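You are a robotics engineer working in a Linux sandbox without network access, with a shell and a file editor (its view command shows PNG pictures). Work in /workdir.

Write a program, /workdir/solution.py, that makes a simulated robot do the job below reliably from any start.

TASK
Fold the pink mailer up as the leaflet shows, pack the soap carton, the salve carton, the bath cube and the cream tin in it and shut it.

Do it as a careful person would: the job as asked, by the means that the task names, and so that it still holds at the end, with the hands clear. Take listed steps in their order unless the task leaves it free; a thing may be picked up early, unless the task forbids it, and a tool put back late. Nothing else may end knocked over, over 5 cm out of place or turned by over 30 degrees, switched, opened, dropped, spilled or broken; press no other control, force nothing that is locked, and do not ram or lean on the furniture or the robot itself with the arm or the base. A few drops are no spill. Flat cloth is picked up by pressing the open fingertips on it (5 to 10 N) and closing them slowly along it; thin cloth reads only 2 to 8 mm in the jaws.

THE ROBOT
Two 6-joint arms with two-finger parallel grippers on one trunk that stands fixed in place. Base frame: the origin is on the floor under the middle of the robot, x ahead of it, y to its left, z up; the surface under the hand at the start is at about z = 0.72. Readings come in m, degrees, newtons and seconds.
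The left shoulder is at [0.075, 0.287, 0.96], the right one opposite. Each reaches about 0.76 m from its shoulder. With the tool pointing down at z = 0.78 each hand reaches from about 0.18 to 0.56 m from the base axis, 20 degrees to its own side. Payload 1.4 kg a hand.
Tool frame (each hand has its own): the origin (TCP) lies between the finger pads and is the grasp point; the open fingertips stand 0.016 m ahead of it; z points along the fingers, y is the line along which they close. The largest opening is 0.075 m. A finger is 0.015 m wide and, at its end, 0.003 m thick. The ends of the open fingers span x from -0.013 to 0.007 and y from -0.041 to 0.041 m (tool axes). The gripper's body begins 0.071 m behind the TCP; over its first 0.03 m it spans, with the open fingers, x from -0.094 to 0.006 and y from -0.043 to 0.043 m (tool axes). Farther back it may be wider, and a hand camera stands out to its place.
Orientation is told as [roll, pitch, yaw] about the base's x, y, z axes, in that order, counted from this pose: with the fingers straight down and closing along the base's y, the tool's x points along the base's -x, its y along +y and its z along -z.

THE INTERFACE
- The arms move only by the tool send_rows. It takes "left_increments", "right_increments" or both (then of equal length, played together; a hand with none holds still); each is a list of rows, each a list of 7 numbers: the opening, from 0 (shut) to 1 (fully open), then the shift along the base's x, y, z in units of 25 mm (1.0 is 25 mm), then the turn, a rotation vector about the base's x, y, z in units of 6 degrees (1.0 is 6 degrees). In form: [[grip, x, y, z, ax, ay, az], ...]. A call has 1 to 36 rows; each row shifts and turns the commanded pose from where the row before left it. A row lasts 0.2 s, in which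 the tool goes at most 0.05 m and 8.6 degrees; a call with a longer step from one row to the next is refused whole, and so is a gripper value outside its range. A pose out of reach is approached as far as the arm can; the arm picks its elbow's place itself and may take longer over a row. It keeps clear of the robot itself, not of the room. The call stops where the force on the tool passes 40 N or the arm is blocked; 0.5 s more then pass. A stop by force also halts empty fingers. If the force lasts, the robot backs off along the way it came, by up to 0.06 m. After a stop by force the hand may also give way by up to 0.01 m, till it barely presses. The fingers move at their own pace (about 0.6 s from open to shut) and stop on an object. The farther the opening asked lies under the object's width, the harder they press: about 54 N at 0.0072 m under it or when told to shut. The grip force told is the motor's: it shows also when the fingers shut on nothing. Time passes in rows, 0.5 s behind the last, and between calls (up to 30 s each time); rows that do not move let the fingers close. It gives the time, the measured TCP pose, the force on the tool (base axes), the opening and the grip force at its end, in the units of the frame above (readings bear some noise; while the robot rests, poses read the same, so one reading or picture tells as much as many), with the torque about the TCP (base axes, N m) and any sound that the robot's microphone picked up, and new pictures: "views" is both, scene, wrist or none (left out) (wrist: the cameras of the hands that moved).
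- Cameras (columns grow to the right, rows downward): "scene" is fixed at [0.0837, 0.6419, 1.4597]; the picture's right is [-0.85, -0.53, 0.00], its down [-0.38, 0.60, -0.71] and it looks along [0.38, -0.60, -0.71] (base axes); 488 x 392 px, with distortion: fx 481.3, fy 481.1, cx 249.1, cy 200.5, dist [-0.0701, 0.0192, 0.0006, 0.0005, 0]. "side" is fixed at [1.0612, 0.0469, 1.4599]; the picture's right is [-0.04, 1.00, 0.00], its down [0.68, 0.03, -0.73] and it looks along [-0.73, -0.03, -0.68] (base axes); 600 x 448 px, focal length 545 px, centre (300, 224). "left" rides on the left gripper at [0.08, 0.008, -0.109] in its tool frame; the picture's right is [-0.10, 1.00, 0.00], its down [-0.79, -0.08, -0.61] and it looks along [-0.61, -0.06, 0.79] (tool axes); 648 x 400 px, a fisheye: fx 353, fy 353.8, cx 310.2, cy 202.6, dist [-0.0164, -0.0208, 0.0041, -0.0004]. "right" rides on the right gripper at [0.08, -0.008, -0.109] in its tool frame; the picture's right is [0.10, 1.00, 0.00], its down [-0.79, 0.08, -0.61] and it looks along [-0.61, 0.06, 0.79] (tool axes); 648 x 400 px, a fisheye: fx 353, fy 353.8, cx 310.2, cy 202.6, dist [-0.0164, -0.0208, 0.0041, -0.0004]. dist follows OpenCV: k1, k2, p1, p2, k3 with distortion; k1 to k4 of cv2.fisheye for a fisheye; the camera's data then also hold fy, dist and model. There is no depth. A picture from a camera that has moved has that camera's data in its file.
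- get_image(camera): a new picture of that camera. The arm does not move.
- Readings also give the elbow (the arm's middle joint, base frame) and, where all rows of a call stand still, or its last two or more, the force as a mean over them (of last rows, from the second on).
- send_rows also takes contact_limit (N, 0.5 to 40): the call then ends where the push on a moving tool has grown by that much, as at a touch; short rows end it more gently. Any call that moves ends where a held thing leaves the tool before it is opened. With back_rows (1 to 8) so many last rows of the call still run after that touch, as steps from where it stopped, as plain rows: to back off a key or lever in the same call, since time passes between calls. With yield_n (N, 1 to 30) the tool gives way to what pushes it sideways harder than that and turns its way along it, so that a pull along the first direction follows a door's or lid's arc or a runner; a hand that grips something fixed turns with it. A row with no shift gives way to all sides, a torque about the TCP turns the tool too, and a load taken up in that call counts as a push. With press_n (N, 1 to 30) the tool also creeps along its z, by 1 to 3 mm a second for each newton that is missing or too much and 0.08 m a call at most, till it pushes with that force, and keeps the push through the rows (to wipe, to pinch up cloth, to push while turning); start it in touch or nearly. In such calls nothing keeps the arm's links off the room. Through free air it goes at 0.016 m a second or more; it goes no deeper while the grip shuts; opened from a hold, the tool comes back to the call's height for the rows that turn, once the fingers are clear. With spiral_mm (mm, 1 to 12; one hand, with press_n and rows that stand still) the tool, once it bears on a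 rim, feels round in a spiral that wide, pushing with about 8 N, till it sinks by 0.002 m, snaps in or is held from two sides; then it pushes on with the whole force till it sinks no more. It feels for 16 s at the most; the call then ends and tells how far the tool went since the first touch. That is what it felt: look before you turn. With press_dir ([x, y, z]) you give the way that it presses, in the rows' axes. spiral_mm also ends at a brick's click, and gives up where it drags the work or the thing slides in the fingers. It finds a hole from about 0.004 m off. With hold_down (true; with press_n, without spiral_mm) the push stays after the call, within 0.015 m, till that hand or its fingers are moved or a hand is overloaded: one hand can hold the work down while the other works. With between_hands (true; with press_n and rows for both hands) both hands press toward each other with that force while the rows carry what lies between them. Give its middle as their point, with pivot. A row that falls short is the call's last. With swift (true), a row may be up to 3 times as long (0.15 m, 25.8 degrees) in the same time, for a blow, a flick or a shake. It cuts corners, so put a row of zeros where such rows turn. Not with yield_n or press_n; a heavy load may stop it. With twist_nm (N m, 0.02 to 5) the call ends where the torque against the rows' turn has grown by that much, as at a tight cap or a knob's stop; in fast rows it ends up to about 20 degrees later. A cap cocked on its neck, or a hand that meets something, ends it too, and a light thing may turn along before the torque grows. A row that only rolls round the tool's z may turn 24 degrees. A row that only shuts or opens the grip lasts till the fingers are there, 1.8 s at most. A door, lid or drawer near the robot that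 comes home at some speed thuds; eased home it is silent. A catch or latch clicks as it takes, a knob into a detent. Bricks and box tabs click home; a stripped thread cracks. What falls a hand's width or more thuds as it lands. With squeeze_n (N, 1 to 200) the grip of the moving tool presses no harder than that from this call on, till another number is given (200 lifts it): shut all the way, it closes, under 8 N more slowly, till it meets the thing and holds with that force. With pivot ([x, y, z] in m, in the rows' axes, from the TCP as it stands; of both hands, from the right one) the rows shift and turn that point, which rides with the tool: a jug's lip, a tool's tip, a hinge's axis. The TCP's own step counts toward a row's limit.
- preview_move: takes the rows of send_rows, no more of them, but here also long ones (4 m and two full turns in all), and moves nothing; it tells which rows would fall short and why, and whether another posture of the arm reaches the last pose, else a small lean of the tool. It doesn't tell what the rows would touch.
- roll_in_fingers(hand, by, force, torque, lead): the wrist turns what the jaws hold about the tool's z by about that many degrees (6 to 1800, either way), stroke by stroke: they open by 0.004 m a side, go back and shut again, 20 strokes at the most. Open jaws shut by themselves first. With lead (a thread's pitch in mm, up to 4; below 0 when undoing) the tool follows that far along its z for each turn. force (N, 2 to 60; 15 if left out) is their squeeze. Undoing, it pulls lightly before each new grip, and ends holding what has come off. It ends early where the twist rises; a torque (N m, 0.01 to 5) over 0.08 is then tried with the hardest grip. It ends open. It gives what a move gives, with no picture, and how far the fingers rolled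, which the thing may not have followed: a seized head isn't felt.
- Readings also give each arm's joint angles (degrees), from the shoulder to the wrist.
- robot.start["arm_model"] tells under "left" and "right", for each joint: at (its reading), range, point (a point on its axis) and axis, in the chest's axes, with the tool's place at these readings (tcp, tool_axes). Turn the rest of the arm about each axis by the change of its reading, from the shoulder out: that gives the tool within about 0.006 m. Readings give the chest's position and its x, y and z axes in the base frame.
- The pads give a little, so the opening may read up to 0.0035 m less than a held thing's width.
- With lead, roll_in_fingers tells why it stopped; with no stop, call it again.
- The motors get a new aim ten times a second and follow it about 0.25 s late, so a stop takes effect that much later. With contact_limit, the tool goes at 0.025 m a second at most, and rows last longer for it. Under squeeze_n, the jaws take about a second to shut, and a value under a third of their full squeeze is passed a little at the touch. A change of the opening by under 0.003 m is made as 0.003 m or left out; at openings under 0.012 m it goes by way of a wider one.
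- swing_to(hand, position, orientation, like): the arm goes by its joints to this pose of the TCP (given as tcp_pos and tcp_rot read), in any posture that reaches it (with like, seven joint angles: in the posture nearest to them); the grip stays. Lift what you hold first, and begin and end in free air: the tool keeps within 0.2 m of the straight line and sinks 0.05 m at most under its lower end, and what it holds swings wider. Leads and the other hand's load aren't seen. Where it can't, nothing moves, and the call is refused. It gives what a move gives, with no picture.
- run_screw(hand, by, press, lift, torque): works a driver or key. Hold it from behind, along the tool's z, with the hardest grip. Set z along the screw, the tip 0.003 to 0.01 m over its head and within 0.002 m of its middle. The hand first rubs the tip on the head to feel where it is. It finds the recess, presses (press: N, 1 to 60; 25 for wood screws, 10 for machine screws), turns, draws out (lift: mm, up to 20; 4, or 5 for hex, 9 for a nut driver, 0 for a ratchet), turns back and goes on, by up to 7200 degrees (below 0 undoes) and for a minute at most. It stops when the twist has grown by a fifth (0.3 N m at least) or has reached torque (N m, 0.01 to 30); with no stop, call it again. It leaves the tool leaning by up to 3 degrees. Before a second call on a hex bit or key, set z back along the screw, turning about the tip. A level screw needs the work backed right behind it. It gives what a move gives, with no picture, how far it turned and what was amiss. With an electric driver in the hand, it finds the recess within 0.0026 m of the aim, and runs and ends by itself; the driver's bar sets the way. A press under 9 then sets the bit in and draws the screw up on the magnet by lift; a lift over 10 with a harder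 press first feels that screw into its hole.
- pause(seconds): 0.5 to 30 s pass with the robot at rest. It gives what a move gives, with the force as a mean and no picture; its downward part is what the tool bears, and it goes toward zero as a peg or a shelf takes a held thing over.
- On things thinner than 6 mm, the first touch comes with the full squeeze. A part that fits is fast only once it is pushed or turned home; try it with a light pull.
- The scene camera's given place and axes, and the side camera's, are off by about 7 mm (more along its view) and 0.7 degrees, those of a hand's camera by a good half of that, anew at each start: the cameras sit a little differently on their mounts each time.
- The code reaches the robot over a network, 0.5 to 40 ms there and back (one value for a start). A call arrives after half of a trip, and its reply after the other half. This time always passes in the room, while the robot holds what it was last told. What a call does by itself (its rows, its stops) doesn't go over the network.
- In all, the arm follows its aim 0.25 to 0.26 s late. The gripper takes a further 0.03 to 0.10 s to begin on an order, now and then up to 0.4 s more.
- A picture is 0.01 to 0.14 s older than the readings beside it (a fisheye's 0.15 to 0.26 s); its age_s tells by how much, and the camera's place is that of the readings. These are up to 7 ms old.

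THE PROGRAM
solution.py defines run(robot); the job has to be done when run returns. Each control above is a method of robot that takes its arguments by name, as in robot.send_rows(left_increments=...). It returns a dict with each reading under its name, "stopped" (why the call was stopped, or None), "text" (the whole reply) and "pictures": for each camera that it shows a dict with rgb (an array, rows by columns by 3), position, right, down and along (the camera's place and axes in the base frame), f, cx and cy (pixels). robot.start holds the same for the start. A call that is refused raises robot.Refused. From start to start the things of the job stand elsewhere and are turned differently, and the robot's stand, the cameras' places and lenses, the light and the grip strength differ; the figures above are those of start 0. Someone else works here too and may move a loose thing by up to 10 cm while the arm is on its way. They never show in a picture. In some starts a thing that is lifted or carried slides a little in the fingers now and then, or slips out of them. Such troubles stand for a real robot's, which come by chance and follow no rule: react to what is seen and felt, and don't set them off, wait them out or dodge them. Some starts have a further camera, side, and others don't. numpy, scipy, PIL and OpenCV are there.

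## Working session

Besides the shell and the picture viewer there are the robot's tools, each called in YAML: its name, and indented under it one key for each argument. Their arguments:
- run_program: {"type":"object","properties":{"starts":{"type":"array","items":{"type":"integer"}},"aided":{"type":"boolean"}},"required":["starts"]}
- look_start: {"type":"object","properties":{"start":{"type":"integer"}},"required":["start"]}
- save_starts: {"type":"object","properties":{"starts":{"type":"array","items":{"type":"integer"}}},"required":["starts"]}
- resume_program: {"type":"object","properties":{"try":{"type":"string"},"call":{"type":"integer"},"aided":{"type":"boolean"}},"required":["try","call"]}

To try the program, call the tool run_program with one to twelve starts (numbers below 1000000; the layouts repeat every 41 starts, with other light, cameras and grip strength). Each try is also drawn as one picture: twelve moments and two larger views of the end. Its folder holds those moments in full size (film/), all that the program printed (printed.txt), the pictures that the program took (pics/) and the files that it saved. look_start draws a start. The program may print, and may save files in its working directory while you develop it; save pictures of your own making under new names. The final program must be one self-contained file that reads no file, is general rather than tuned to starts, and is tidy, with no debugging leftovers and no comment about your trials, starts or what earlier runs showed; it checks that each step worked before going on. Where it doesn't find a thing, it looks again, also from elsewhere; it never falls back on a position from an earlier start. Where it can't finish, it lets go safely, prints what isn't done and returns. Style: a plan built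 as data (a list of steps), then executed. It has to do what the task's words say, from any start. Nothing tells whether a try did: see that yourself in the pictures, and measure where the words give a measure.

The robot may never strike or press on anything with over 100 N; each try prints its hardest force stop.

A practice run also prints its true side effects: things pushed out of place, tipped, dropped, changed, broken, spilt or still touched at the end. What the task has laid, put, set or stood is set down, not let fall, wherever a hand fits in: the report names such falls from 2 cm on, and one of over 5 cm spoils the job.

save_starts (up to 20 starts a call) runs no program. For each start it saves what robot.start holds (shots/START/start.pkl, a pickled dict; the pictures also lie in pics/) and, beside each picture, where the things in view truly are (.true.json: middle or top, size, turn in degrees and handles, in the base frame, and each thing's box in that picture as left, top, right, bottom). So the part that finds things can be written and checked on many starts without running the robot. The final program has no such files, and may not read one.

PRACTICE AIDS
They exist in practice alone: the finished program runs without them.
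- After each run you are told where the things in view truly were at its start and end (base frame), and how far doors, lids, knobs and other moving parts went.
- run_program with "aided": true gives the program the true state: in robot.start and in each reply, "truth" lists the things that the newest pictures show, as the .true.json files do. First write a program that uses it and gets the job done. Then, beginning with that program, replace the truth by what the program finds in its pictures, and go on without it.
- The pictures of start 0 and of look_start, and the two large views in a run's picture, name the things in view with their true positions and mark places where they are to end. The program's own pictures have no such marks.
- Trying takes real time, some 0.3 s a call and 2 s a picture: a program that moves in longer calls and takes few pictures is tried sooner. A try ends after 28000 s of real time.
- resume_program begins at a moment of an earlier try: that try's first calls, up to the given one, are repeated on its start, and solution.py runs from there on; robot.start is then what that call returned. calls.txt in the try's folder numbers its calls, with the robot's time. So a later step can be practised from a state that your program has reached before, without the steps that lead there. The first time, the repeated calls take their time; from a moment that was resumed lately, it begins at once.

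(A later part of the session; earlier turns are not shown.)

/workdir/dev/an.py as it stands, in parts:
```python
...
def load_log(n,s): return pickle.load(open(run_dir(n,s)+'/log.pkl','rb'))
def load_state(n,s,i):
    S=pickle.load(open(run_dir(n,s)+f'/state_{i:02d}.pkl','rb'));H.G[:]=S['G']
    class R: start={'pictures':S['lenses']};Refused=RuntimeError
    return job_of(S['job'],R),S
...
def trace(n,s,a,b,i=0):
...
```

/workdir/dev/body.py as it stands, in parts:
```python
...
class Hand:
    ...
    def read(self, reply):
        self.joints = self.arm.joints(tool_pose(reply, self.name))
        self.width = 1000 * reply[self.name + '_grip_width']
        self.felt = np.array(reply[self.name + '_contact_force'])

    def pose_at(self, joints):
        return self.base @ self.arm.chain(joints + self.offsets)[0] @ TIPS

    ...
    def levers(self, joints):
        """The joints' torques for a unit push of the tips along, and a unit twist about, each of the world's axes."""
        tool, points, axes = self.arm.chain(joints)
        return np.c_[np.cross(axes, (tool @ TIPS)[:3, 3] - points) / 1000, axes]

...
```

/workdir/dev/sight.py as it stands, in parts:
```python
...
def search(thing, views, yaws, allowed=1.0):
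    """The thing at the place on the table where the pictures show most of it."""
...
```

run_program:
  starts: [3,13,24,5,9,12]
  aided: true

```text
start 3: the program ran to its end; ended at 823 s after 461 calls; force stops 0; side effects: none; picture: runs/117_start3/film.png
truly, at the start (base frame, m): pink mailer middle [0.449, 0.122, 0.721], turned -95.0 degrees; soap carton middle [0.391, 0.396, 0.73], turned -108.0 degrees; pink mailer inside top [0.453, 0.121, 0.723], turned -95.0 degrees; salve carton middle [0.347, -0.232, 0.73], turned -91.0 degrees; bath cube middle [0.456, 0.406, 0.731], turned -93.0 degrees; cream tin middle [0.476, -0.248, 0.729], turned -112.0 degrees; pink mailer right front ear middle [0.356, 0.011, 0.721], turned to -0.0 degrees (shut 90.0, open 0.0); pink mailer right inner wall middle [0.431, -0.069, 0.721], turned to 0.0 degrees (shut 90.0, open 0.0); pink mailer right wall top middle [0.434, -0.037, 0.721], turned to 0.0 degrees (shut 90.0, open 0.0); pink mailer right outer wall middle [0.437, -0.005, 0.721], turned to -0.0 degrees (shut 90.0, open 0.0); pink mailer right back ear middle [0.519, -0.004, 0.721], turned to 0.0 degrees (shut 90.0, open 0.0); pink mailer front wall middle [0.367, 0.13, 0.721], turned to 0.0 degrees (shut 90.0, open 0.0); pink mailer back wall middle [0.532, 0.114, 0.721], turned to -0.0 degrees (shut 90.0, open 0.0); pink mailer right lid wing middle [0.603, -0.002, 0.721], turned to 0.0 degrees (shut 90.0, open 0.0); pink mailer left front ear middle [0.379, 0.248, 0.721], turned to -0.0 degrees (shut 90.0, open 0.0); pink mailer lid middle [0.613, 0.106, 0.721], turned to -0.0 degrees (shut 90.0, open 0.0)
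truly, at the end (base frame, m): pink mailer middle [0.408, -0.03, 0.721], turned -94.0 degrees; soap carton middle [0.352, 0.424, 0.73], turned -107.0 degrees; pink mailer inside top [0.412, -0.031, 0.723], turned -94.0 degrees; salve carton middle [0.35, -0.382, 0.73], turned -122.0 degrees; bath cube middle [0.456, 0.406, 0.731], turned -93.0 degrees; cream tin middle [0.526, -0.322, 0.729], turned -111.0 degrees; pink mailer left lid wing middle [0.47, 0.074, 0.833], turned to 0.0 degrees (shut 90.0, open 0.0); pink mailer right lid wing middle [0.456, -0.142, 0.833], turned to -1.2 degrees (shut 90.0, open 0.0); pink mailer left inner wall middle [0.42, 0.157, 0.737], turned to 14.5 degrees (shut 90.0, open 0.0); pink mailer right wall top middle [0.402, -0.125, 0.779], turned to 91.7 degrees (shut 90.0, open 0.0); pink mailer left back ear middle [0.448, 0.073, 0.749], turned to 62.2 degrees (shut 90.0, open 0.0); pink mailer left wall top middle [0.418, 0.129, 0.722], turned to 14.8 degrees (shut 90.0, open 0.0); pink mailer right outer wall middle [0.402, -0.129, 0.751], turned to 89.5 degrees (shut 90.0, open 0.0); pink mailer right inner wall middle [0.402, -0.122, 0.751], turned to 87.6 degrees (shut 90.0, open 0.0); pink mailer left front ear middle [0.382, 0.077, 0.749], turned to 63.7 degrees (shut 90.0, open 0.0); pink mailer right back ear middle [0.432, -0.127, 0.749], turned to 89.5 degrees (shut 90.0, open 0.0)
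truly, parts that move: pink mailer right front ear turns from 90 (shut) to 0 (open) degrees: -0 at the start, -1.2 to 159.8 on the way, 89.5 at the end; pink mailer right inner wall turns from 90 (shut) to 0 (open) degrees: 0 at the start, 0 to 114.1 on the way, 87.6 at the end; pink mailer right wall top turns from 90 (shut) to 0 (open) degrees: 0 at the start, -0.5 to 99.6 on the way, 91.7 at the end; pink mailer right outer wall turns from 90 (shut) to 0 (open) degrees: -0 at the start, -0.1 to 90.3 on the way, 89.5 at the end; pink mailer right back ear turns from 90 (shut) to 0 (open) degrees: 0 at the start, -1.2 to 156 on the way, 89.5 at the end; pink mailer front wall turns from 90 (shut) to 0 (open) degrees: 0 at the start, 0 to 139.5 on the way, 89.8 at the end; pink mailer back wall turns from 90 (shut) to 0 (open) degrees: -0 at the start, -0 to 138.3 on the way, 89.6 at the end; pink mailer right lid wing turns from 90 (shut) to 0 (open) degrees: 0 at the start, -3.2 to 0 on the way, -1.2 at the end
fold the left side wall: the side has not come up
fold the left side wall: the side has not come up
STOPPED could not fold the left side wall
end [7] call 461 t 823 real 1461 cpu 80 pics 217

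start 13: the program ran to its end; ended at 851 s after 521 calls; force stops 0; side effects: parcel flap is still touched; parcel right inner is still touched; picture: runs/117_start13/film.png
truly, at the start (base frame, m): pink mailer middle [0.468, 0.018, 0.721], turned -120.0 degrees; soap carton middle [0.482, 0.367, 0.73], turned -86.0 degrees; pink mailer inside top [0.471, 0.016, 0.723], turned -120.0 degrees; salve carton middle [0.476, -0.241, 0.73], turned -54.0 degrees; bath cube middle [0.547, 0.392, 0.731], turned -83.0 degrees; cream tin middle [0.554, -0.264, 0.729], turned -85.0 degrees; pink mailer right front ear middle [0.337, -0.043, 0.721], turned to -0.0 degrees (shut 90.0, open 0.0); pink mailer right inner wall middle [0.371, -0.147, 0.721], turned to 0.0 degrees (shut 90.0, open 0.0); pink mailer right wall top middle [0.387, -0.12, 0.721], turned to 0.0 degrees (shut 90.0, open 0.0); pink mailer right outer wall middle [0.403, -0.092, 0.721], turned to -0.0 degrees (shut 90.0, open 0.0); pink mailer front wall middle [0.397, 0.06, 0.721], turned to 0.0 degrees (shut 90.0, open 0.0); pink mailer right back ear middle [0.478, -0.125, 0.721], turned to 0.0 degrees (shut 90.0, open 0.0); pink mailer back wall middle [0.54, -0.024, 0.721], turned to -0.0 degrees (shut 90.0, open 0.0); pink mailer left front ear middle [0.458, 0.162, 0.721], turned to -0.0 degrees (shut 90.0, open 0.0); pink mailer right lid wing middle [0.555, -0.159, 0.721], turned to 0.0 degrees (shut 90.0, open 0.0); pink mailer left outer wall middle [0.533, 0.128, 0.721], turned to -0.0 degrees (shut 90.0, open 0.0)
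truly, at the end (base frame, m): pink mailer middle [0.343, -0.229, 0.73], turned 19.0 degrees; soap carton middle [0.46, 0.432, 0.73], turned -86.0 degrees; pink mailer inside top [0.341, -0.225, 0.73], turned 19.0 degrees; salve carton middle [0.534, -0.417, 0.73], turned -54.0 degrees; bath cube middle [0.547, 0.392, 0.731], turned -83.0 degrees; cream tin middle [0.596, -0.256, 0.729], turned -84.0 degrees; pink mailer right inner wall middle [0.457, -0.177, 0.857], turned to 7.5 degrees (shut 90.0, open 0.0); pink mailer right wall top middle [0.457, -0.184, 0.827], turned to 31.4 degrees (shut 90.0, open 0.0); pink mailer right front ear middle [0.412, -0.233, 0.813], turned to 82.9 degrees (shut 90.0, open 0.0); pink mailer right outer wall middle [0.44, -0.193, 0.801], turned to 19.4 degrees (shut 90.0, open 0.0); pink mailer right back ear middle [0.394, -0.149, 0.798], turned to 80.2 degrees (shut 90.0, open 0.0); pink mailer right lid wing middle [0.36, -0.076, 0.831], turned to 0.0 degrees (shut 90.0, open 0.0); pink mailer front wall middle [0.338, -0.283, 0.767], turned to 80.0 degrees (shut 90.0, open 0.0); pink mailer back wall middle [0.317, -0.159, 0.733], turned to 54.2 degrees (shut 90.0, open 0.0); pink mailer lid middle [0.272, -0.106, 0.776], turned to -1.0 degrees (shut 90.0, open 0.0); pink mailer tuck flap middle [0.23, -0.056, 0.817], turned to 0.0 degrees (shut 90.0, open 0.0)
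truly, parts that move: pink mailer right front ear turns from 90 (shut) to 0 (open) degrees: -0 at the start, -35.2 to 161.9 on the way, 82.9 at the end; pink mailer right inner wall turns from 90 (shut) to 0 (open) degrees: 0 at the start, 0 to 37.8 on the way, 7.5 at the end; pink mailer right wall top turns from 90 (shut) to 0 (open) degrees: 0 at the start, -0.4 to 95.9 on the way, 31.4 at the end; pink mailer right outer wall turns from 90 (shut) to 0 (open) degrees: -0 at the start, -0.1 to 89.9 on the way, 19.4 at the end; pink mailer front wall turns from 90 (shut) to 0 (open) degrees: 0 at the start, 0 to 139.5 on the way, 80 at the end; pink mailer right back ear turns from 90 (shut) to 0 (open) degrees: 0 at the start, -1.2 to 156.8 on the way, 80.2 at the end; pink mailer back wall turns from 90 (shut) to 0 (open) degrees: -0 at the start, -0 to 136.8 on the way, 54.2 at the end; pink mailer left front ear turns from 90 (shut) to 0 (open) degrees: -0 at the start, -1.2 to 161.5 on the way, 80.7 at the end
fold the right side wall: the side wall does not close
fold the right side wall: the side wall does not close
STOPPED could not fold the right side wall
end [6] call 521 t 851 real 1526 cpu 76 pics 260

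start 24: the program ran to its end; ended at 834 s after 498 calls; force stops 0; side effects: parcel right side is still touched; parcel right inner is still touched; parcel does not stay where it was left; picture: runs/117_start24/film.png
truly, at the start (base frame, m): pink mailer middle [0.267, 0.03, 0.721], turned -66.0 degrees; soap carton middle [0.255, 0.352, 0.73], turned -65.0 degrees; pink mailer inside top [0.27, 0.032, 0.723], turned -66.0 degrees; salve carton middle [0.257, -0.205, 0.73], turned -112.0 degrees; bath cube middle [0.343, 0.391, 0.731], turned -112.0 degrees; cream tin middle [0.37, -0.261, 0.729], turned -101.0 degrees; pink mailer left lid wing middle [0.372, 0.196, 0.721], turned to 0.0 degrees (shut 90.0, open 0.0); pink mailer left back ear middle [0.292, 0.172, 0.721], turned to 0.0 degrees (shut 90.0, open 0.0); pink mailer lid middle [0.416, 0.098, 0.721], turned to -0.0 degrees (shut 90.0, open 0.0); pink mailer left outer wall middle [0.214, 0.146, 0.721], turned to -0.0 degrees (shut 90.0, open 0.0); pink mailer back wall middle [0.342, 0.064, 0.721], turned to -0.0 degrees (shut 90.0, open 0.0); pink mailer left wall top middle [0.201, 0.176, 0.721], turned to 0.0 degrees (shut 90.0, open 0.0); pink mailer left inner wall middle [0.188, 0.204, 0.721], turned to 0.0 degrees (shut 90.0, open 0.0); pink mailer right front ear middle [0.241, -0.112, 0.721], turned to -0.0 degrees (shut 90.0, open 0.0); pink mailer right outer wall middle [0.319, -0.086, 0.721], turned to -0.0 degrees (shut 90.0, open 0.0); pink mailer tuck flap middle [0.487, 0.13, 0.721], turned to -0.0 degrees (shut 90.0, open 0.0)
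truly, at the end (base frame, m): pink mailer middle [0.319, -0.177, 0.799], turned -4.0 degrees; soap carton middle [0.254, 0.352, 0.73], turned -65.0 degrees; pink mailer inside top [0.319, -0.173, 0.8], turned -4.0 degrees; salve carton middle [0.253, -0.277, 0.73], turned -110.0 degrees; bath cube middle [0.343, 0.391, 0.731], turned -112.0 degrees; cream tin middle [0.34, -0.309, 0.729], turned -102.0 degrees; pink mailer right front ear middle [0.406, -0.213, 0.841], turned to 90.1 degrees (shut 90.0, open 0.0); pink mailer right wall top middle [0.404, -0.183, 0.874], turned to 42.8 degrees (shut 90.0, open 0.0); pink mailer right inner wall middle [0.4, -0.182, 0.847], turned to 125.7 degrees (shut 90.0, open 0.0); pink mailer right outer wall middle [0.411, -0.183, 0.843], turned to 90.4 degrees (shut 90.0, open 0.0); pink mailer front wall middle [0.311, -0.23, 0.827], turned to 90.5 degrees (shut 90.0, open 0.0); pink mailer right lid wing middle [0.414, -0.113, 0.924], turned to 0.0 degrees (shut 90.0, open 0.0); pink mailer back wall middle [0.319, -0.119, 0.827], turned to 81.9 degrees (shut 90.0, open 0.0); pink mailer lid middle [0.307, -0.106, 0.907], turned to -0.3 degrees (shut 90.0, open 0.0); pink mailer tuck flap middle [0.296, -0.094, 0.983], turned to 0.0 degrees (shut 90.0, open 0.0); pink mailer left front ear middle [0.209, -0.202, 0.81], turned to 64.0 degrees (shut 90.0, open 0.0)
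truly, parts that move: pink mailer left lid wing turns from 90 (shut) to 0 (open) degrees: 0 at the start, 0 to 0.1 on the way, 0 at the end; pink mailer left back ear turns from 90 (shut) to 0 (open) degrees: 0 at the start, -30 to 155 on the way, 73.7 at the end; pink mailer lid turns from 90 (shut) to 0 (open) degrees: -0 at the start, -0.7 to 0.1 on the way, -0.3 at the end; pink mailer left outer wall turns from 90 (shut) to 0 (open) degrees: -0 at the start, -0.1 to 1 on the way, 0.1 at the end; pink mailer back wall turns from 90 (shut) to 0 (open) degrees: -0 at the start, -0 to 137.4 on the way, 81.9 at the end; pink mailer left wall top turns from 90 (shut) to 0 (open) degrees: 0 at the start, -0.6 to 0.3 on the way, -0.6 at the end; pink mailer left inner wall turns from 90 (shut) to 0 (open) degrees: 0 at the start, 0 to 37.7 on the way, 14.3 at the end; pink mailer right front ear turns from 90 (shut) to 0 (open) degrees: -0 at the start, -34.8 to 163.7 on the way, 90.1 at the end
raise the back wall: the left hand cannot reach [258. 405.  20.]
fold the right side wall: the side wall does not close
fold the right side wall: a move was stopped: stopped in row 11 (right hand): the arm was blocked (hand on something outside); the commanded pose is now the measured one
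STOPPED could not fold the right side wall
end [6] call 498 t 834 real 1511 cpu 67 pics 231

start 5: the program ran to its end; ended at 797 s after 472 calls; force stops 0; side effects: none; picture: runs/117_start5/film.png
truly, at the start (base frame, m): pink mailer middle [0.445, 0.012, 0.721], turned -55.0 degrees; soap carton middle [0.414, 0.303, 0.73], turned -86.0 degrees; pink mailer inside top [0.448, 0.014, 0.723], turned -55.0 degrees; salve carton middle [0.397, -0.268, 0.73], turned -78.0 degrees; bath cube middle [0.497, 0.337, 0.731], turned -71.0 degrees; cream tin middle [0.521, -0.277, 0.729], turned -77.0 degrees; pink mailer left wall top middle [0.352, 0.142, 0.721], turned to 0.0 degrees (shut 90.0, open 0.0); pink mailer left inner wall middle [0.334, 0.168, 0.721], turned to 0.0 degrees (shut 90.0, open 0.0); pink mailer left outer wall middle [0.371, 0.116, 0.721], turned to -0.0 degrees (shut 90.0, open 0.0); pink mailer front wall middle [0.377, -0.036, 0.721], turned to 0.0 degrees (shut 90.0, open 0.0); pink mailer left back ear middle [0.443, 0.156, 0.721], turned to 0.0 degrees (shut 90.0, open 0.0); pink mailer left front ear middle [0.31, 0.061, 0.721], turned to -0.0 degrees (shut 90.0, open 0.0); pink mailer right front ear middle [0.447, -0.132, 0.721], turned to -0.0 degrees (shut 90.0, open 0.0); pink mailer left lid wing middle [0.517, 0.195, 0.721], turned to 0.0 degrees (shut 90.0, open 0.0); pink mailer back wall middle [0.513, 0.06, 0.721], turned to -0.0 degrees (shut 90.0, open 0.0); pink mailer right outer wall middle [0.519, -0.092, 0.721], turned to -0.0 degrees (shut 90.0, open 0.0)
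truly, at the end (base frame, m): pink mailer middle [0.433, -0.04, 0.721], turned -89.0 degrees; soap carton middle [0.409, 0.372, 0.73], turned -56.0 degrees; pink mailer inside top [0.437, -0.04, 0.723], turned -89.0 degrees; salve carton middle [0.415, -0.407, 0.73], turned -78.0 degrees; bath cube middle [0.497, 0.337, 0.731], turned -71.0 degrees; cream tin middle [0.573, -0.269, 0.729], turned -77.0 degrees; pink mailer right lid wing middle [0.504, -0.147, 0.832], turned to 0.0 degrees (shut 90.0, open 0.0); pink mailer left lid wing middle [0.501, 0.069, 0.831], turned to 0.1 degrees (shut 90.0, open 0.0); pink mailer right wall top middle [0.434, -0.135, 0.78], turned to 75.0 degrees (shut 90.0, open 0.0); pink mailer left inner wall middle [0.43, 0.151, 0.729], turned to 13.8 degrees (shut 90.0, open 0.0); pink mailer right back ear middle [0.468, -0.135, 0.752], turned to 89.7 degrees (shut 90.0, open 0.0); pink mailer right outer wall middle [0.434, -0.139, 0.751], turned to 89.7 degrees (shut 90.0, open 0.0); pink mailer left back ear middle [0.466, 0.06, 0.752], turned to 77.8 degrees (shut 90.0, open 0.0); pink mailer right inner wall middle [0.434, -0.132, 0.753], turned to 104.1 degrees (shut 90.0, open 0.0); pink mailer left wall top middle [0.431, 0.12, 0.722], turned to -0.4 degrees (shut 90.0, open 0.0); pink mailer left front ear middle [0.4, 0.062, 0.749], turned to 70.5 degrees (shut 90.0, open 0.0)
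truly, parts that move: pink mailer left wall top turns from 90 (shut) to 0 (open) degrees: 0 at the start, -0.4 to 0.4 on the way, -0.4 at the end; pink mailer left inner wall turns from 90 (shut) to 0 (open) degrees: 0 at the start, 0 to 37.7 on the way, 13.8 at the end; pink mailer left outer wall turns from 90 (shut) to 0 (open) degrees: -0 at the start, -0.1 to 0.8 on the way, 0.3 at the end; pink mailer front wall turns from 90 (shut) to 0 (open) degrees: 0 at the start, 0 to 139.5 on the way, 89.4 at the end; pink mailer left back ear turns from 90 (shut) to 0 (open) degrees: 0 at the start, -28.7 to 159.2 on the way, 77.8 at the end; pink mailer left front ear turns from 90 (shut) to 0 (open) degrees: -0 at the start, -1.2 to 157.7 on the way, 70.5 at the end; pink mailer right front ear turns from 90 (shut) to 0 (open) degrees: -0 at the start, -34 to 163 on the way, 89.5 at the end; pink mailer left lid wing turns from 90 (shut) to 0 (open) degrees: 0 at the start, 0 to 0.1 on the way, 0.1 at the end
fold the right side wall: the side wall does not close
fold the right side wall: the tabs do not click
STOPPED could not fold the right side wall
end [6] call 472 t 797 real 1434 cpu 68 pics 225

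start 9: the program ran to its end; ended at 696 s after 385 calls; force stops 0; side effects: none; picture: runs/117_start9/film.png
truly, at the start (base frame, m): pink mailer middle [0.476, 0.05, 0.721], turned -71.0 degrees; soap carton middle [0.402, 0.414, 0.73], turned -78.0 degrees; pink mailer inside top [0.48, 0.052, 0.723], turned -71.0 degrees; salve carton middle [0.422, -0.249, 0.73], turned -111.0 degrees; bath cube middle [0.515, 0.401, 0.731], turned -109.0 degrees; cream tin middle [0.53, -0.235, 0.729], turned -97.0 degrees; pink mailer left front ear middle [0.36, 0.135, 0.721], turned to -0.0 degrees (shut 90.0, open 0.0); pink mailer left inner wall middle [0.412, 0.231, 0.721], turned to 0.0 degrees (shut 90.0, open 0.0); pink mailer left wall top middle [0.423, 0.201, 0.721], turned to 0.0 degrees (shut 90.0, open 0.0); pink mailer left outer wall middle [0.434, 0.17, 0.721], turned to -0.0 degrees (shut 90.0, open 0.0); pink mailer right front ear middle [0.439, -0.089, 0.721], turned to -0.0 degrees (shut 90.0, open 0.0); pink mailer front wall middle [0.398, 0.023, 0.721], turned to 0.0 degrees (shut 90.0, open 0.0); pink mailer left back ear middle [0.514, 0.189, 0.721], turned to 0.0 degrees (shut 90.0, open 0.0); pink mailer right outer wall middle [0.519, -0.07, 0.721], turned to -0.0 degrees (shut 90.0, open 0.0); pink mailer right wall top middle [0.529, -0.101, 0.721], turned to 0.0 degrees (shut 90.0, open 0.0); pink mailer right inner wall middle [0.54, -0.131, 0.721], turned to 0.0 degrees (shut 90.0, open 0.0)
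truly, at the end (base frame, m): pink mailer middle [0.439, -0.022, 0.721], turned -82.0 degrees; soap carton middle [0.402, 0.414, 0.73], turned -78.0 degrees; pink mailer inside top [0.443, -0.021, 0.723], turned -82.0 degrees; salve carton middle [0.523, -0.363, 0.73], turned -110.0 degrees; bath cube middle [0.515, 0.401, 0.731], turned -109.0 degrees; cream tin middle [0.581, -0.231, 0.729], turned -96.0 degrees; pink mailer left lid wing middle [0.509, 0.097, 0.828], turned to 0.0 degrees (shut 90.0, open 0.0); pink mailer right inner wall middle [0.456, -0.151, 0.787], turned to 14.6 degrees (shut 90.0, open 0.0); pink mailer right lid wing middle [0.538, -0.118, 0.828], turned to 0.0 degrees (shut 90.0, open 0.0); pink mailer right wall top middle [0.458, -0.165, 0.759], turned to 66.9 degrees (shut 90.0, open 0.0); pink mailer left back ear middle [0.464, 0.082, 0.755], turned to 77.6 degrees (shut 90.0, open 0.0); pink mailer left inner wall middle [0.413, 0.167, 0.728], turned to 13.8 degrees (shut 90.0, open 0.0); pink mailer right outer wall middle [0.455, -0.143, 0.739], turned to 35.9 degrees (shut 90.0, open 0.0); pink mailer right back ear middle [0.491, -0.115, 0.755], turned to 79.8 degrees (shut 90.0, open 0.0); pink mailer right front ear middle [0.414, -0.124, 0.754], turned to 82.1 degrees (shut 90.0, open 0.0); pink mailer left wall top middle [0.417, 0.136, 0.722], turned to -0.5 degrees (shut 90.0, open 0.0)
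truly, parts that move: pink mailer left front ear turns from 90 (shut) to 0 (open) degrees: -0 at the start, -1.2 to 159.3 on the way, 79.6 at the end; pink mailer left inner wall turns from 90 (shut) to 0 (open) degrees: 0 at the start, 0 to 38 on the way, 13.8 at the end; pink mailer left wall top turns from 90 (shut) to 0 (open) degrees: 0 at the start, -0.5 to 0.3 on the way, -0.5 at the end; pink mailer left outer wall turns from 90 (shut) to 0 (open) degrees: -0 at the start, -0.1 to 0.8 on the way, 0 at the end; pink mailer right front ear turns from 90 (shut) to 0 (open) degrees: -0 at the start, -34.2 to 159.8 on the way, 82.1 at the end; pink mailer front wall turns from 90 (shut) to 0 (open) degrees: 0 at the start, 0 to 139.2 on the way, 76.4 at the end; pink mailer left back ear turns from 90 (shut) to 0 (open) degrees: 0 at the start, -29.3 to 155.1 on the way, 77.6 at the end; pink mailer right outer wall turns from 90 (shut) to 0 (open) degrees: -0 at the start, -0.1 to 89.6 on the way, 35.9 at the end
fold the right side wall: the side wall does not close
fold the right side wall: the mailer has moved
STOPPED could not fold the right side wall
end [6] call 385 t 696 real 1258 cpu 62 pics 180

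start 12: the program ran to its end; ended at 805 s after 490 calls; force stops 0; side effects: none; picture: runs/117_start12/film.png
truly, at the start (base frame, m): pink mailer middle [0.452, -0.045, 0.721], turned -134.0 degrees; soap carton middle [0.397, 0.222, 0.73], turned -66.0 degrees; pink mailer inside top [0.455, -0.048, 0.723], turned -134.0 degrees; salve carton middle [0.431, -0.346, 0.73], turned -79.0 degrees; bath cube middle [0.496, 0.255, 0.731], turned -84.0 degrees; cream tin middle [0.515, -0.387, 0.729], turned -104.0 degrees; pink mailer front wall middle [0.392, 0.012, 0.721], turned to 0.0 degrees (shut 90.0, open 0.0); pink mailer right inner wall middle [0.319, -0.184, 0.721], turned to 0.0 degrees (shut 90.0, open 0.0); pink mailer right wall top middle [0.341, -0.161, 0.721], turned to 0.0 degrees (shut 90.0, open 0.0); pink mailer right outer wall middle [0.363, -0.137, 0.721], turned to -0.0 degrees (shut 90.0, open 0.0); pink mailer right back ear middle [0.429, -0.187, 0.721], turned to 0.0 degrees (shut 90.0, open 0.0); pink mailer left front ear middle [0.475, 0.097, 0.721], turned to -0.0 degrees (shut 90.0, open 0.0); pink mailer right front ear middle [0.311, -0.074, 0.721], turned to -0.0 degrees (shut 90.0, open 0.0); pink mailer right lid wing middle [0.496, -0.238, 0.721], turned to 0.0 degrees (shut 90.0, open 0.0); pink mailer left outer wall middle [0.54, 0.047, 0.721], turned to -0.0 degrees (shut 90.0, open 0.0); pink mailer back wall middle [0.512, -0.103, 0.721], turned to -0.0 degrees (shut 90.0, open 0.0)
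truly, at the end (base frame, m): pink mailer middle [0.433, -0.018, 0.721], turned -90.0 degrees; soap carton middle [0.489, 0.408, 0.73], turned -66.0 degrees; pink mailer inside top [0.437, -0.018, 0.723], turned -90.0 degrees; salve carton middle [0.445, -0.48, 0.73], turned -79.0 degrees; bath cube middle [0.579, 0.281, 0.731], turned -86.0 degrees; cream tin middle [0.515, -0.387, 0.729], turned -104.0 degrees; pink mailer right lid wing middle [0.509, -0.126, 0.83], turned to 0.1 degrees (shut 90.0, open 0.0); pink mailer left lid wing middle [0.51, 0.09, 0.83], turned to 0.0 degrees (shut 90.0, open 0.0); pink mailer right inner wall middle [0.432, -0.133, 0.796], turned to 16.1 degrees (shut 90.0, open 0.0); pink mailer right wall top middle [0.432, -0.151, 0.77], turned to 60.1 degrees (shut 90.0, open 0.0); pink mailer left inner wall middle [0.433, 0.173, 0.728], turned to 13.3 degrees (shut 90.0, open 0.0); pink mailer right back ear middle [0.469, -0.117, 0.753], turned to 79.1 degrees (shut 90.0, open 0.0); pink mailer left back ear middle [0.469, 0.082, 0.753], turned to 77.7 degrees (shut 90.0, open 0.0); pink mailer right outer wall middle [0.432, -0.135, 0.744], turned to 51.4 degrees (shut 90.0, open 0.0); pink mailer left wall top middle [0.433, 0.142, 0.722], turned to 0.0 degrees (shut 90.0, open 0.0); pink mailer left front ear middle [0.398, 0.081, 0.752], turned to 80.9 degrees (shut 90.0, open 0.0)
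truly, parts that move: pink mailer front wall turns from 90 (shut) to 0 (open) degrees: 0 at the start, 0 to 139.5 on the way, 81.9 at the end; pink mailer right inner wall turns from 90 (shut) to 0 (open) degrees: 0 at the start, 0 to 37.7 on the way, 16.1 at the end; pink mailer right wall top turns from 90 (shut) to 0 (open) degrees: 0 at the start, -0.5 to 104.6 on the way, 60.1 at the end; pink mailer right outer wall turns from 90 (shut) to 0 (open) degrees: -0 at the start, -0.1 to 89.9 on the way, 51.4 at the end; pink mailer right back ear turns from 90 (shut) to 0 (open) degrees: 0 at the start, -29.6 to 154.1 on the way, 79.1 at the end; pink mailer left front ear turns from 90 (shut) to 0 (open) degrees: -0 at the start, -34.9 to 157.2 on the way, 80.9 at the end; pink mailer right front ear turns from 90 (shut) to 0 (open) degrees: -0 at the start, -1.2 to 162.6 on the way, 83.7 at the end; pink mailer right lid wing turns from 90 (shut) to 0 (open) degrees: 0 at the start, 0 to 0.1 on the way, 0.1 at the end
fold the right side wall: the side wall does not close
fold the right side wall: the side wall does not close
STOPPED could not fold the right side wall
end [6] call 490 t 805 real 1428 cpu 78 pics 242
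```

```bash
cd /workdir/runs; for s in 9 5; do echo == $s; sed -n '/^\[6\]/,/does not close/p' 117_start$s/out.txt | tail -n +4 | cut -c1-170; done
```

```text
== 9
  306 look l at [417. -20. -94.] moved [1.7 3.9 0. ] ERR [-0.5  2.9 -0.3] | Rtop 53~55
    309 lean_in:240 4/11 r [132.8  28.6  59.5] w 23.2 LFear 81 Linner 14 RFear 82 front 76 LBear 79 Router 58 Rtop 59 Rinner 14 back 68 RBear 80
    312 lean_in:240 8/11 r [111.1  29.6  64. ] w 27.0 Router 69 Rtop 68 Rinner 17
    315 lean_in:240 11/11 r [96.4 28.2 62.4] w 33.1 RFear 87 Router 81 Rtop 66 RBear 86
    318 gather:198 7/12 l [73.6 -4.  51.1] w 36.5 BOX [1. 2. 0.] LFear 78 RFear 89
    321 gather:198 12/12 l [72.8 -9.4 51.1] w 22.0 front 93
    324 roll_in:245 3/12 r [90.6 28.2 56. ] w 33.1 Router 87 Rtop 74 Rinner 22 RBear 90
    327 roll_in:245 6/12 r [85.5 34.7 55.1] w 36.5 BOX [-1.  6.  1.] RBear 92
    330 roll_in:245 9/12 r [82.6 39.9 58.3] w 34.2 N 3 BOX [-2.  9.  3.] LFear 81
    333 roll_in:245 12/12 r [79.2 48.6 60.4] w 31.5 BOX [-3. 14.  5.]
    336 roll_in:247 3/8 r [75.1 55.9 61.8] w 35.3 N 3
    339 roll_in:247 6/8 r [71.1 65.1 63. ] w 35.3 N 3 back 78 RBear 94
    342 roll_in:247 8/8 r [70.  69.8 63.4] w 35.0 N 2
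    345 roll_in:248 3/12 r [71.8 70.3 64.7] w 25.8 Router 90 Rtop 71 RBear 96
    348 roll_in:248 6/12 r [77.5 69.7 65.8] w 11.8 Rinner 18
    351 roll_in:248 9/12 r [61.4 64.8 65.4] w 0.0 N 39
    354 roll_in:248 12/12 r [61.5 64.8 65.4] w 0.0 N 39
fold the right side wall: the side wall does not close
== 5
  321 look l at [424. -33. -95.] moved [-0.3  1.8 -0.4] ERR [-1.2  1.4 -1. ] | RFear 84~92 Rtop 60~55 Rinner 8~12
    324 lean_in:240 4/11 r [133.3  28.   59.3] w 23.1 Linner 14 front 77 LBear 81 LFear 81 RFear 84 back 68 Router 57 RBear 82 Rtop 69 Rinner 8
    327 lean_in:240 8/11 r [110.6  27.1  62.7] w 29.0 Router 67 Rtop 81 Rinner 11
    330 lean_in:240 11/11 r [97.  27.4 62.3] w 32.0 RFear 87 Router 81 RBear 89 Rtop 75
    333 gather:198 7/12 l [72.6 -2.6 49.9] w 36.3 LBear 79
    336 gather:198 12/12 l [73.3 -2.9 45.2] w 21.8 RFear 89
    339 roll_in:245 3/13 r [90.9 28.5 57.2] w 33.3 N 5 BOX [-1.  2.  1.] Router 85 Rtop 82 Rinner 14
    342 roll_in:245 6/13 r [84.7 38.4 56.6] w 36.6 BOX [-2.  7.  4.] LBear 82
    345 roll_in:245 9/13 r [83.5 40.8 59.3] w 34.3 N 5
    348 roll_in:245 12/13 r [81.1 46.8 61.4] w 32.0 N 5 BOX [-3. 11.  7.] LBear 85
    351 roll_in:245 13/13 r [80.  49.  61.7] w 32.0 N 5
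    354 roll_in:247 3/8 r [75.9 57.7 63.2] w 35.6 N 3 BOX [-5. 14.  8.]
    357 roll_in:247 6/8 r [71.9 64.6 64.5] w 35.3 Rtop 79
    360 roll_in:247 8/8 r [68.7 65.3 65.1] w 35.0 LBear 87
    363 roll_in:248 3/11 r [71.5 67.7 66.2] w 22.4 Router 87
    366 roll_in:248 6/11 r [66.5 67.9 67.2] w 4.6
    369 roll_in:248 9/11 r [62.7 66.4 66.7] w 0.0 N 43
    372 roll_in:248 11/11 r [62.8 66.4 66.7] w 0.0 N 44
fold the right side wall: the side wall does not close
```

```bash
cd /workdir/runs; sed -n '/^\[6\]/,$p' 117_start3/out.txt | tail -n +4 | cut -c1-170; for s in 13 24 12; do echo == $s; sed -n '/^\[6\]/,/does not close/p' 117_start$s/out.txt | grep -A3 "gather:198 12" | cut -c1-170; done; cd ../dev; python3 - <<'E'
from an import *
import re
t=open('../runs/117_start3/out.txt').read();a=int(re.search(r'\[7\] call (\d+)',t)[1])
trace(117,3,a,a+24,7)
E
```

```text
  331 look l at [416. -14. -93.] moved [ 0.3  1.3 -0.3] ERR [1.8 0.3 0.4] | Rtop 52~55
    334 lean_in:240 4/11 r [135.5  24.2  61.4] w 23.0 BOX [-0. -2. -1.] RFear 82 Rinner 14 Rtop 59 Router 53 RBear 80 front 75 back 68 LFear 82 LBear 79 Linner 13
    337 lean_in:240 8/11 r [116.   28.8  64.8] w 29.1 Rinner 16 Rtop 64 Router 65
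    340 lean_in:240 11/11 r [99.  25.2 61.4] w 31.9 RFear 87 Router 80 RBear 85
    343 gather:198 7/12 l [74.7  0.1 51.7] w 36.4 RBear 88
    346 gather:198 12/12 l [74.5  0.3 47.2] w 21.6 Rwing -3
    349 roll_in:245 3/12 r [95.  27.5 59.1] w 35.3 Rinner 19 Rtop 70
    352 roll_in:245 6/12 r [91.3 27.8 48.7] w 35.3 Rinner 26 Rtop 86 Router 83 Rwing -1
    355 roll_in:245 9/12 r [88.1 26.6 43.9] w 34.2 RFear 89 Rinner 50 Rtop 76 Router 85
    358 roll_in:245 12/12 r [87.5 26.5 39.6] w 31.1 N 3 Rinner 63 Rtop 74 LBear 81
    361 roll_in:247 3/8 r [83.5 25.1 29.8] w 35.3 Rinner 66 Rtop 78 Router 87
    364 roll_in:247 6/8 r [84.6 25.9 22.1] w 32.5 Rinner 70 Rtop 83 Router 89
    367 roll_in:247 8/8 r [83.9 25.3 17.7] w 33.6 Rinner 66 Rtop 88 back 91 LFear 84
   !! 370 fold_side:297/roll_in:248 stopped: stopped in row 3 (right hand): the held thing left the tool; the commanded pose is now the
    370 roll_in:248 3/11 r [89.1 27.5 19.6] w 23.5 BOX [-2. -1. -1.] Rinner 82 Rtop 84 LFear 82
    373 roll_in:248 2/2 l [72.1  0.3 48.4] w 20.7 BOX [-4.  0. -1.] Rinner 89 Rtop 78 LFear 84
   !! 376 fold_side:297/roll_in:248 stopped: stopped in row 3 (right hand): the held thing left the tool; the commanded pose is now the
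    376 roll_in:248 3/9 r [91.7 29.8 20.1] w 11.2 Rinner 108 Rtop 70 LFear 81
    379 roll_in:248 2/2 l [72.   0.7 47.6] w 20.4
    382 roll_in:248 3/7 r [93.1 26.8 19.3] w 9.0 N 50 Rinner 113 Rtop 67 LBear 78
    385 roll_in:248 6/7 r [93.1 26.7 19.3] w 9.0 N 50
    388 roll_in:248 7/7 r [93.1 26.7 19.3] w 9.0 N 50
   !! 395 fold_side:298/press_tabs:265 heard: click, click
  405 look lr at [413. -28. -94.] moved [ -2.9 -13.3  -1.8] ERR [ 1.8 -0.7  0.7] Router 88(90) | RFear 90~86 Rinner 86~90 Rtop 94~90 RBear 90~88 front 91~93 back 91~90 LF
[7] call 405 t 727 real 1302: fold the left side wall (left)
  409 look r at [413. -28. -94.] moved [-0.5 -0.2  0.1] ERR [ 1.3 -0.9  0.8]
  415 look l at [413. -24. -94.] moved [ 0.2  4.2 -0. ] ERR [1.8 0.4 0.7]
  421 look l at [414. -24. -94.] moved [0.8 1.2 0.3] ERR [ 2.5 -0.5  1.1] Louter 0(0) | Ltop 14~1
fold the left side wall: the side has not come up
  433 look lr at [412. -29. -94.] moved [-2.2 -5.   0.2] ERR [ 1.3 -0.5  0.3] Louter 2(0)
  437 look r at [412. -30. -94.] moved [ 0.4 -0.5  0.1] ERR [ 1.7 -1.   0.4]
  443 look l at [412. -27. -94.] moved [-0.3  3.   0.2] ERR [ 1.2 -0.7  0.6]
  449 look l at [412. -27. -93.] moved [0.5 1.6 0.5] ERR [1.8 0.3 1. ] Louter 0(-0)
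fold the left side wall: the side has not come up
  461 look lr at [411. -26. -93.] moved [-1.3  1.  -0.2] ERR [0.5 0.3 0.8] Louter 2(-0)
STOPPED could not fold the left side wall
end [7] call 461 t 823 real 1461 cpu 80 pics 217
== 13
    373 gather:198 12/12 l [ 69.4 -11.6  50.8] w 22.1 BOX [-0.  2. -1.] front 93
    376 roll_in:245 3/12 r [92.3 26.9 56.4] w 33.8 Rinner 21 Rtop 75 Router 86 RBear 89
    379 roll_in:245 6/12 r [86.9 34.4 55.6] w 37.1 BOX [-2.  6.  1.]
    382 roll_in:245 9/12 r [84.3 39.8 59.7] w 34.6 N 2 BOX [-2.  8.  2.] LFear 82
== 24
    363 gather:198 12/12 l [72.2 -8.7 52.4] w 22.1 front 93
    366 roll_in:245 3/12 r [93.4 27.8 59.5] w 34.3 BOX [-2.  4.  1.] Rinner 18 Rtop 79
    369 roll_in:245 6/12 r [88.  32.4 57. ] w 34.3 BOX [-3.  7.  2.] Router 85 RBear 94
    372 roll_in:245 9/12 r [84.6 38.5 59.8] w 34.6 N 3 LFear 83 RBear 88
== 12
    346 gather:198 12/12 l [71.7 -6.5 47.5] w 21.8
    349 roll_in:245 3/12 r [91.2 24.3 55.4] w 35.1 Rtop 78 Router 84 RBear 88
    352 roll_in:245 6/12 r [86.8 32.6 55.1] w 35.1 BOX [-2.  5.  3.] LFear 80
    355 roll_in:245 9/12 r [84.  37.3 58.6] w 33.5 N 5 BOX [-3.  7.  4.] front 93 Rinner 20
406 clasp:136 r [ 93.2 -32.7  78.9] off [-1.8 -0.7 -1.1] w 30.0
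410 clasp:137 r [ 92.7 -13.9  36.2] off [-2.3 -1.9 -2.8] w 9.2
411 clasp:138 r [ 93.6 -15.2  35.1] off [-1.4 -3.2 -3.9] w 9.0
412 stand_up_side:155 l [226.9  -4.4  21.4] off [ 3.4 -3.3 -6.4] w 36.1
416 stand_up_side:158 l [210.4   0.8  16.7] off [10.   1.8 -2.1] w 35.8
417 stand_up_side:159 l [ 67.1  -5.4 108.9] off [ 4.7 -3.1 -6.5] w 36.1
418 stand_up_side:161 l [188.9  -3.6 106.8] off [ 5.1 -1.8 -7. ] w 36.1
422 carry_out:334 l [193.2  -4.4 101.7] off [ 5.6 -1.3 -5.2] w 36.1
423 carry_out:334 l [192.8  -5.3 101.6] off [ 5.2 -2.2 -5.2] w 45.9
424 carry_out:334 l [245.8 -24.7 162.1] off [ 6.  -1.7 -4.8] w 45.9
425 carry_out:334 r [ 95.7 -15.1  35.7] off [-1.7  1.3  0.9] w 8.7
426 carry_out:334 r [ 94.6 -16.   35. ] off [-2.7  0.4  0.3] w 38.9
427 carry_out:334 r [ 96.3 -51.1 111.7] off [-1.4 -0.3  0.3] w 38.9
428 carry_out:336 l [201.9  18.1 162.5] off [ 2.9 -2.7 -7.5] w 0.0
429 carry_out:336 r [191.5  46.1 168. ] off [-2.5 -2.4 -2. ] w 0.0
```

```bash
cd /workdir/dev; cat > /tmp/t.py <<'E'
from an import *
np.set_printoptions(precision=2)
for s in (3,13,24,5,9,12):
    job,S=load_state(117,s,0);L=load_log(117,s)
    for name in HANDS:
        h=job.body.hands[name];R=[]
        for k,e in enumerate(L[:-1]):
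            if e['call']!='send_rows' or name+'_increments' not in e['args'] or e['stopped']: continue
            goal,force,aim,wanted,way,op=e['goal'][name]
            nxt=L[k+1]
            if nxt['call']=='send_rows' and name+'_increments' in nxt['args'] and np.allclose(nxt['goal'][name][2],aim): continue
            if np.abs(force).max()>0 or goal[2,3]<12 or nxt['call']!='get_image' or e[name+'_grasp_force']>2 and e[name+'_grip_width']>0.001: continue
            h.read(e);R.append((e['n'],h.joints-wanted,way,h.levers(wanted)[:,2],wanted))
        n,E,W,Gz,Q=map(np.array,zip(*R));cal=n<=S['n']
        def tip(E): return np.array([(h.pose_at(q+e)-h.pose_at(q))[:3,3] for q,e in zip(Q,E)])
        P=np.zeros_like(E);C=[]
        for j in range(6):
            A=np.c_[np.ones(len(E)),W[:,j],Gz[:,j]/0.3];c=np.linalg.solve(A[cal].T@A[cal]+np.diag([.5,.5,.5]),A[cal].T@E[cal,j]);P[:,j]=A@c;C.append(c)
        a,b=tip(E)[~cal],tip(E-P)[~cal];C=np.array(C)
        print(s,name[0],cal.sum(),len(a),'raw mean',a.mean(0).round(1),'sd',a.std(0).round(1),'| fit mean',b.mean(0).round(1),'sd',b.std(0).round(1))
        if s in(3,9): print('    const',C[:,0],'way',C[:,1],'grav',C[:,2],'res',(E-P)[~cal].std(0))
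E
python3 - < /tmp/t.py | cut -c1-220
```

```text
3 l 12 15 raw mean [-0.4  2.2 -2. ] sd [1.6 1.8 3. ] | fit mean [ 0.4  1.6 -1.1] sd [1.6 1.6 3.1]
    const [-0.05 -0.07  0.2   0.01 -0.04 -0.02] way [ 0.1   0.16  0.02 -0.02  0.05  0.05] grav [ 0.   -0.11  0.18 -0.18 -0.16 -0.02] res [0.32 0.55 1.93 2.64 0.16 1.05]
3 r 11 20 raw mean [-1.4 -0.4 -0.5] sd [1.1 1.6 2. ] | fit mean [-1.1  0.5  0.5] sd [1.6 1.8 1.9]
    const [-0.02  0.    0.13 -0.08  0.05  0.07] way [ 0.2   0.07  0.1  -0.04  0.02  0.2 ] grav [ 0.   -0.06  0.04 -0.17 -0.09  0.  ] res [0.29 0.42 0.49 0.34 0.2  0.31]
13 l 16 9 raw mean [-1.7 -1.4 -1.6] sd [0.9 0.7 1.3] | fit mean [-0.5 -1.3 -0.3] sd [0.7 0.6 1. ]
13 r 11 23 raw mean [-0.5 -0.3 -1.2] sd [1.3 0.6 1.5] | fit mean [ 0.3  0.  -0.8] sd [1.2 0.6 1.3]
24 l 10 10 raw mean [-1.6  0.4 -0.6] sd [1.5 0.8 1.3] | fit mean [-0.7 -0.4  0.2] sd [1.6 0.5 1.2]
24 r 11 22 raw mean [-1.2 -0.7  0.3] sd [1.3 0.9 1.7] | fit mean [-0.8  0.   0.5] sd [1.1 1.  1.5]
5 l 10 9 raw mean [ 0.1  0.4 -1.9] sd [0.9 1.2 1.4] | fit mean [ 0.5  0.7 -0.9] sd [0.9 1.  1.4]
5 r 14 20 raw mean [-0.6 -0.1 -2.3] sd [1.1 1.  1.8] | fit mean [ 0.   0.1 -1.3] sd [1.1 1.1 1.6]
9 l 11 7 raw mean [ 0.5  0.4 -1.8] sd [0.7 1.1 1.1] | fit mean [ 1.5  0.3 -0.5] sd [1.1 0.5 0.9]
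    const [-0.02  0.11 -0.1   0.05 -0.06 -0.04] way [ 0.08  0.17 -0.13 -0.18 -0.05 -0.  ] grav [ 0.    0.   -0.14 -0.01 -0.04  0.02] res [0.09 0.09 0.28 0.15 0.11 0.13]
9 r 11 21 raw mean [ 1.2 -0.  -1. ] sd [1.2 1.4 1.8] | fit mean [ 1.3 -0.  -0.3] sd [1.3 1.4 1.7]
    const [ 0.05 -0.03 -0.06  0.05  0.11  0.01] way [0.02 0.03 0.02 0.1  0.05 0.04] grav [ 0.   -0.13 -0.01 -0.14 -0.11  0.01] res [0.16 0.29 0.37 0.53 0.38 0.26]
12 l 16 10 raw mean [-0.6 -1.5 -0.7] sd [1.2 1.  0.7] | fit mean [ 0.7 -1.1  0.4] sd [0.9 0.8 0.8]
12 r 12 21 raw mean [-1.5  0.2  0.1] sd [1.  0.9 1.1] | fit mean [-0.7  0.3  1.1] sd [1.  0.8 1.1]
```

```bash
cd /workdir/dev; cat > /tmp/t.py <<'E'
from an import *
job,S=load_state(117,3,6);L=load_log(117,3)
for e in L:
    if e['n'] in(370,):print({k:v for k,v in e.items() if k not in('M','goal','A','args')})
    if e['n'] in(346,367,370,371,373,376,379,382): print(e['n'],e['call'],e['left_tcp_pos'],e['left_tcp_rot'],e['right_tcp_pos'],e['right_tcp_rot']) if 'left_tcp_pos' in e else print(e['n'],list(e))
E
python3 - < /tmp/t.py | cut -c1-1500; grep -l "swing_to" ../runs/*/calls.txt | head; grep -l preview ../runs/*/calls.txt | head
```

```text
346 send_rows [0.4185, 0.0665, 0.7758] [2.3, 42.8, 88.2] [0.4234, -0.1233, 0.7866] [50.5, -31.6, -37.9]
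367 send_rows [0.4184, 0.0653, 0.7761] [1.9, 43.1, 87.7] [0.4237, -0.1014, 0.7464] [-4.8, -46.0, -0.3]
{'stopped': 'stopped in row 3 (right hand): the held thing left the tool; the commanded pose is now the measured one', 't': 687.6, 'left_tcp_pos': [0.4199, 0.0628, 0.781], 'left_tcp_rot': [1.4, 44.9, 87.1], 'left_contact_force': [0.2, 0.1, -1.0], 'left_wrist_torque': [-0.08, -0.02, 0.0], 'left_grip_width': 0.0218, 'left_grasp_force': 0.1, 'left_joint angles': [13.5, 47.4, 0.0, 108.0, 16.0, 45.7, 103.6], 'left_elbow': [0.268, 0.25, 1.139], 'right_tcp_pos': [0.4257, -0.1067, 0.7482], 'right_tcp_rot': [-2.7, -46.1, -2.8], 'right_contact_force': [0.1, 0.5, -0.1], 'right_wrist_torque': [0.0, 0.02, -0.03], 'right_grip_width': 0.0235, 'right_grasp_force': 1.6, 'right_joint angles': [36.6, 36.1, 0.0, 128.1, -21.6, 119.5, 30.3], 'right_elbow': [0.2011, -0.1949, 1.1728], "right joints allow a turn about the tool's z of": [90.0, -150.0], 'chest position': [0.0, -0.0, 0.9601], 'chest axes': [[1.0, 0.0, 0.0], [0.0, 1.0, 0.0], [0.0, 0.0, 1.0]], 'stopped in row 3 (right hand)': 'the held thing left the tool; the commanded pose is now the measured one', 'truth': [{'name': 'pink mailer', 'centre': [0.413, -0.016, 0.722], 'size': [0.196, 0.108, 0.003], 'yaw': -93.0, 'tilt': 0, 'foot_top_z': [0.72, 0.723]}, {'name': 'soap carton', 'centre': [0.352, 0.424, 0.73], 'size': [0.062, 0.042, 0.02], 'yaw': -107.0, 'tilt': 0, 'foot_top_z': [0.72, 0.74]}, {'name': 'pink mailer inside', 'top': [0.417, -0.016, 0.723], 'size': [0.152, 0.081], 'yaw': -93.0}, {'name': 'salve carton', 'centre': [0.35, -0.382, 
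370 send_rows [0.4199, 0.0628, 0.781] [1.4, 44.9, 87.1] [0.4257, -0.1067, 0.7482] [-2.7, -46.1, -2.8]
371 ['stopped', 'taken', 'truth', 'n', 'call', 'where', 'args', 'M', 'goal', 'A']
373 send_rows [0.4185, 0.0642, 0.7768] [1.8, 43.4, 87.6] [0.4267, -0.1055, 0.7489] [-2.1, -46.4, -3.1]
376 send_rows [0.4195, 0.061, 0.7831] [1.4, 45.7, 87.0] [0.4277, -0.11, 0.7484] [1.8, -46.6, -5.3]
379 send_rows [0.4189, 0.064, 0.7762] [2.7, 42.7, 88.4] [0.4274, -0.1092, 0.7482] [1.9, -46.6, -5.3]
382 send_rows [0.4186, 0.0626, 0.7765] [2.6, 42.7, 88.3] [0.4246, -0.1119, 0.7476] [4.7, -46.1, -5.7]
../runs/003_start4/calls.txt
../runs/041_start37/calls.txt
../runs/048_start37/calls.txt
../runs/049_start37/calls.txt
```

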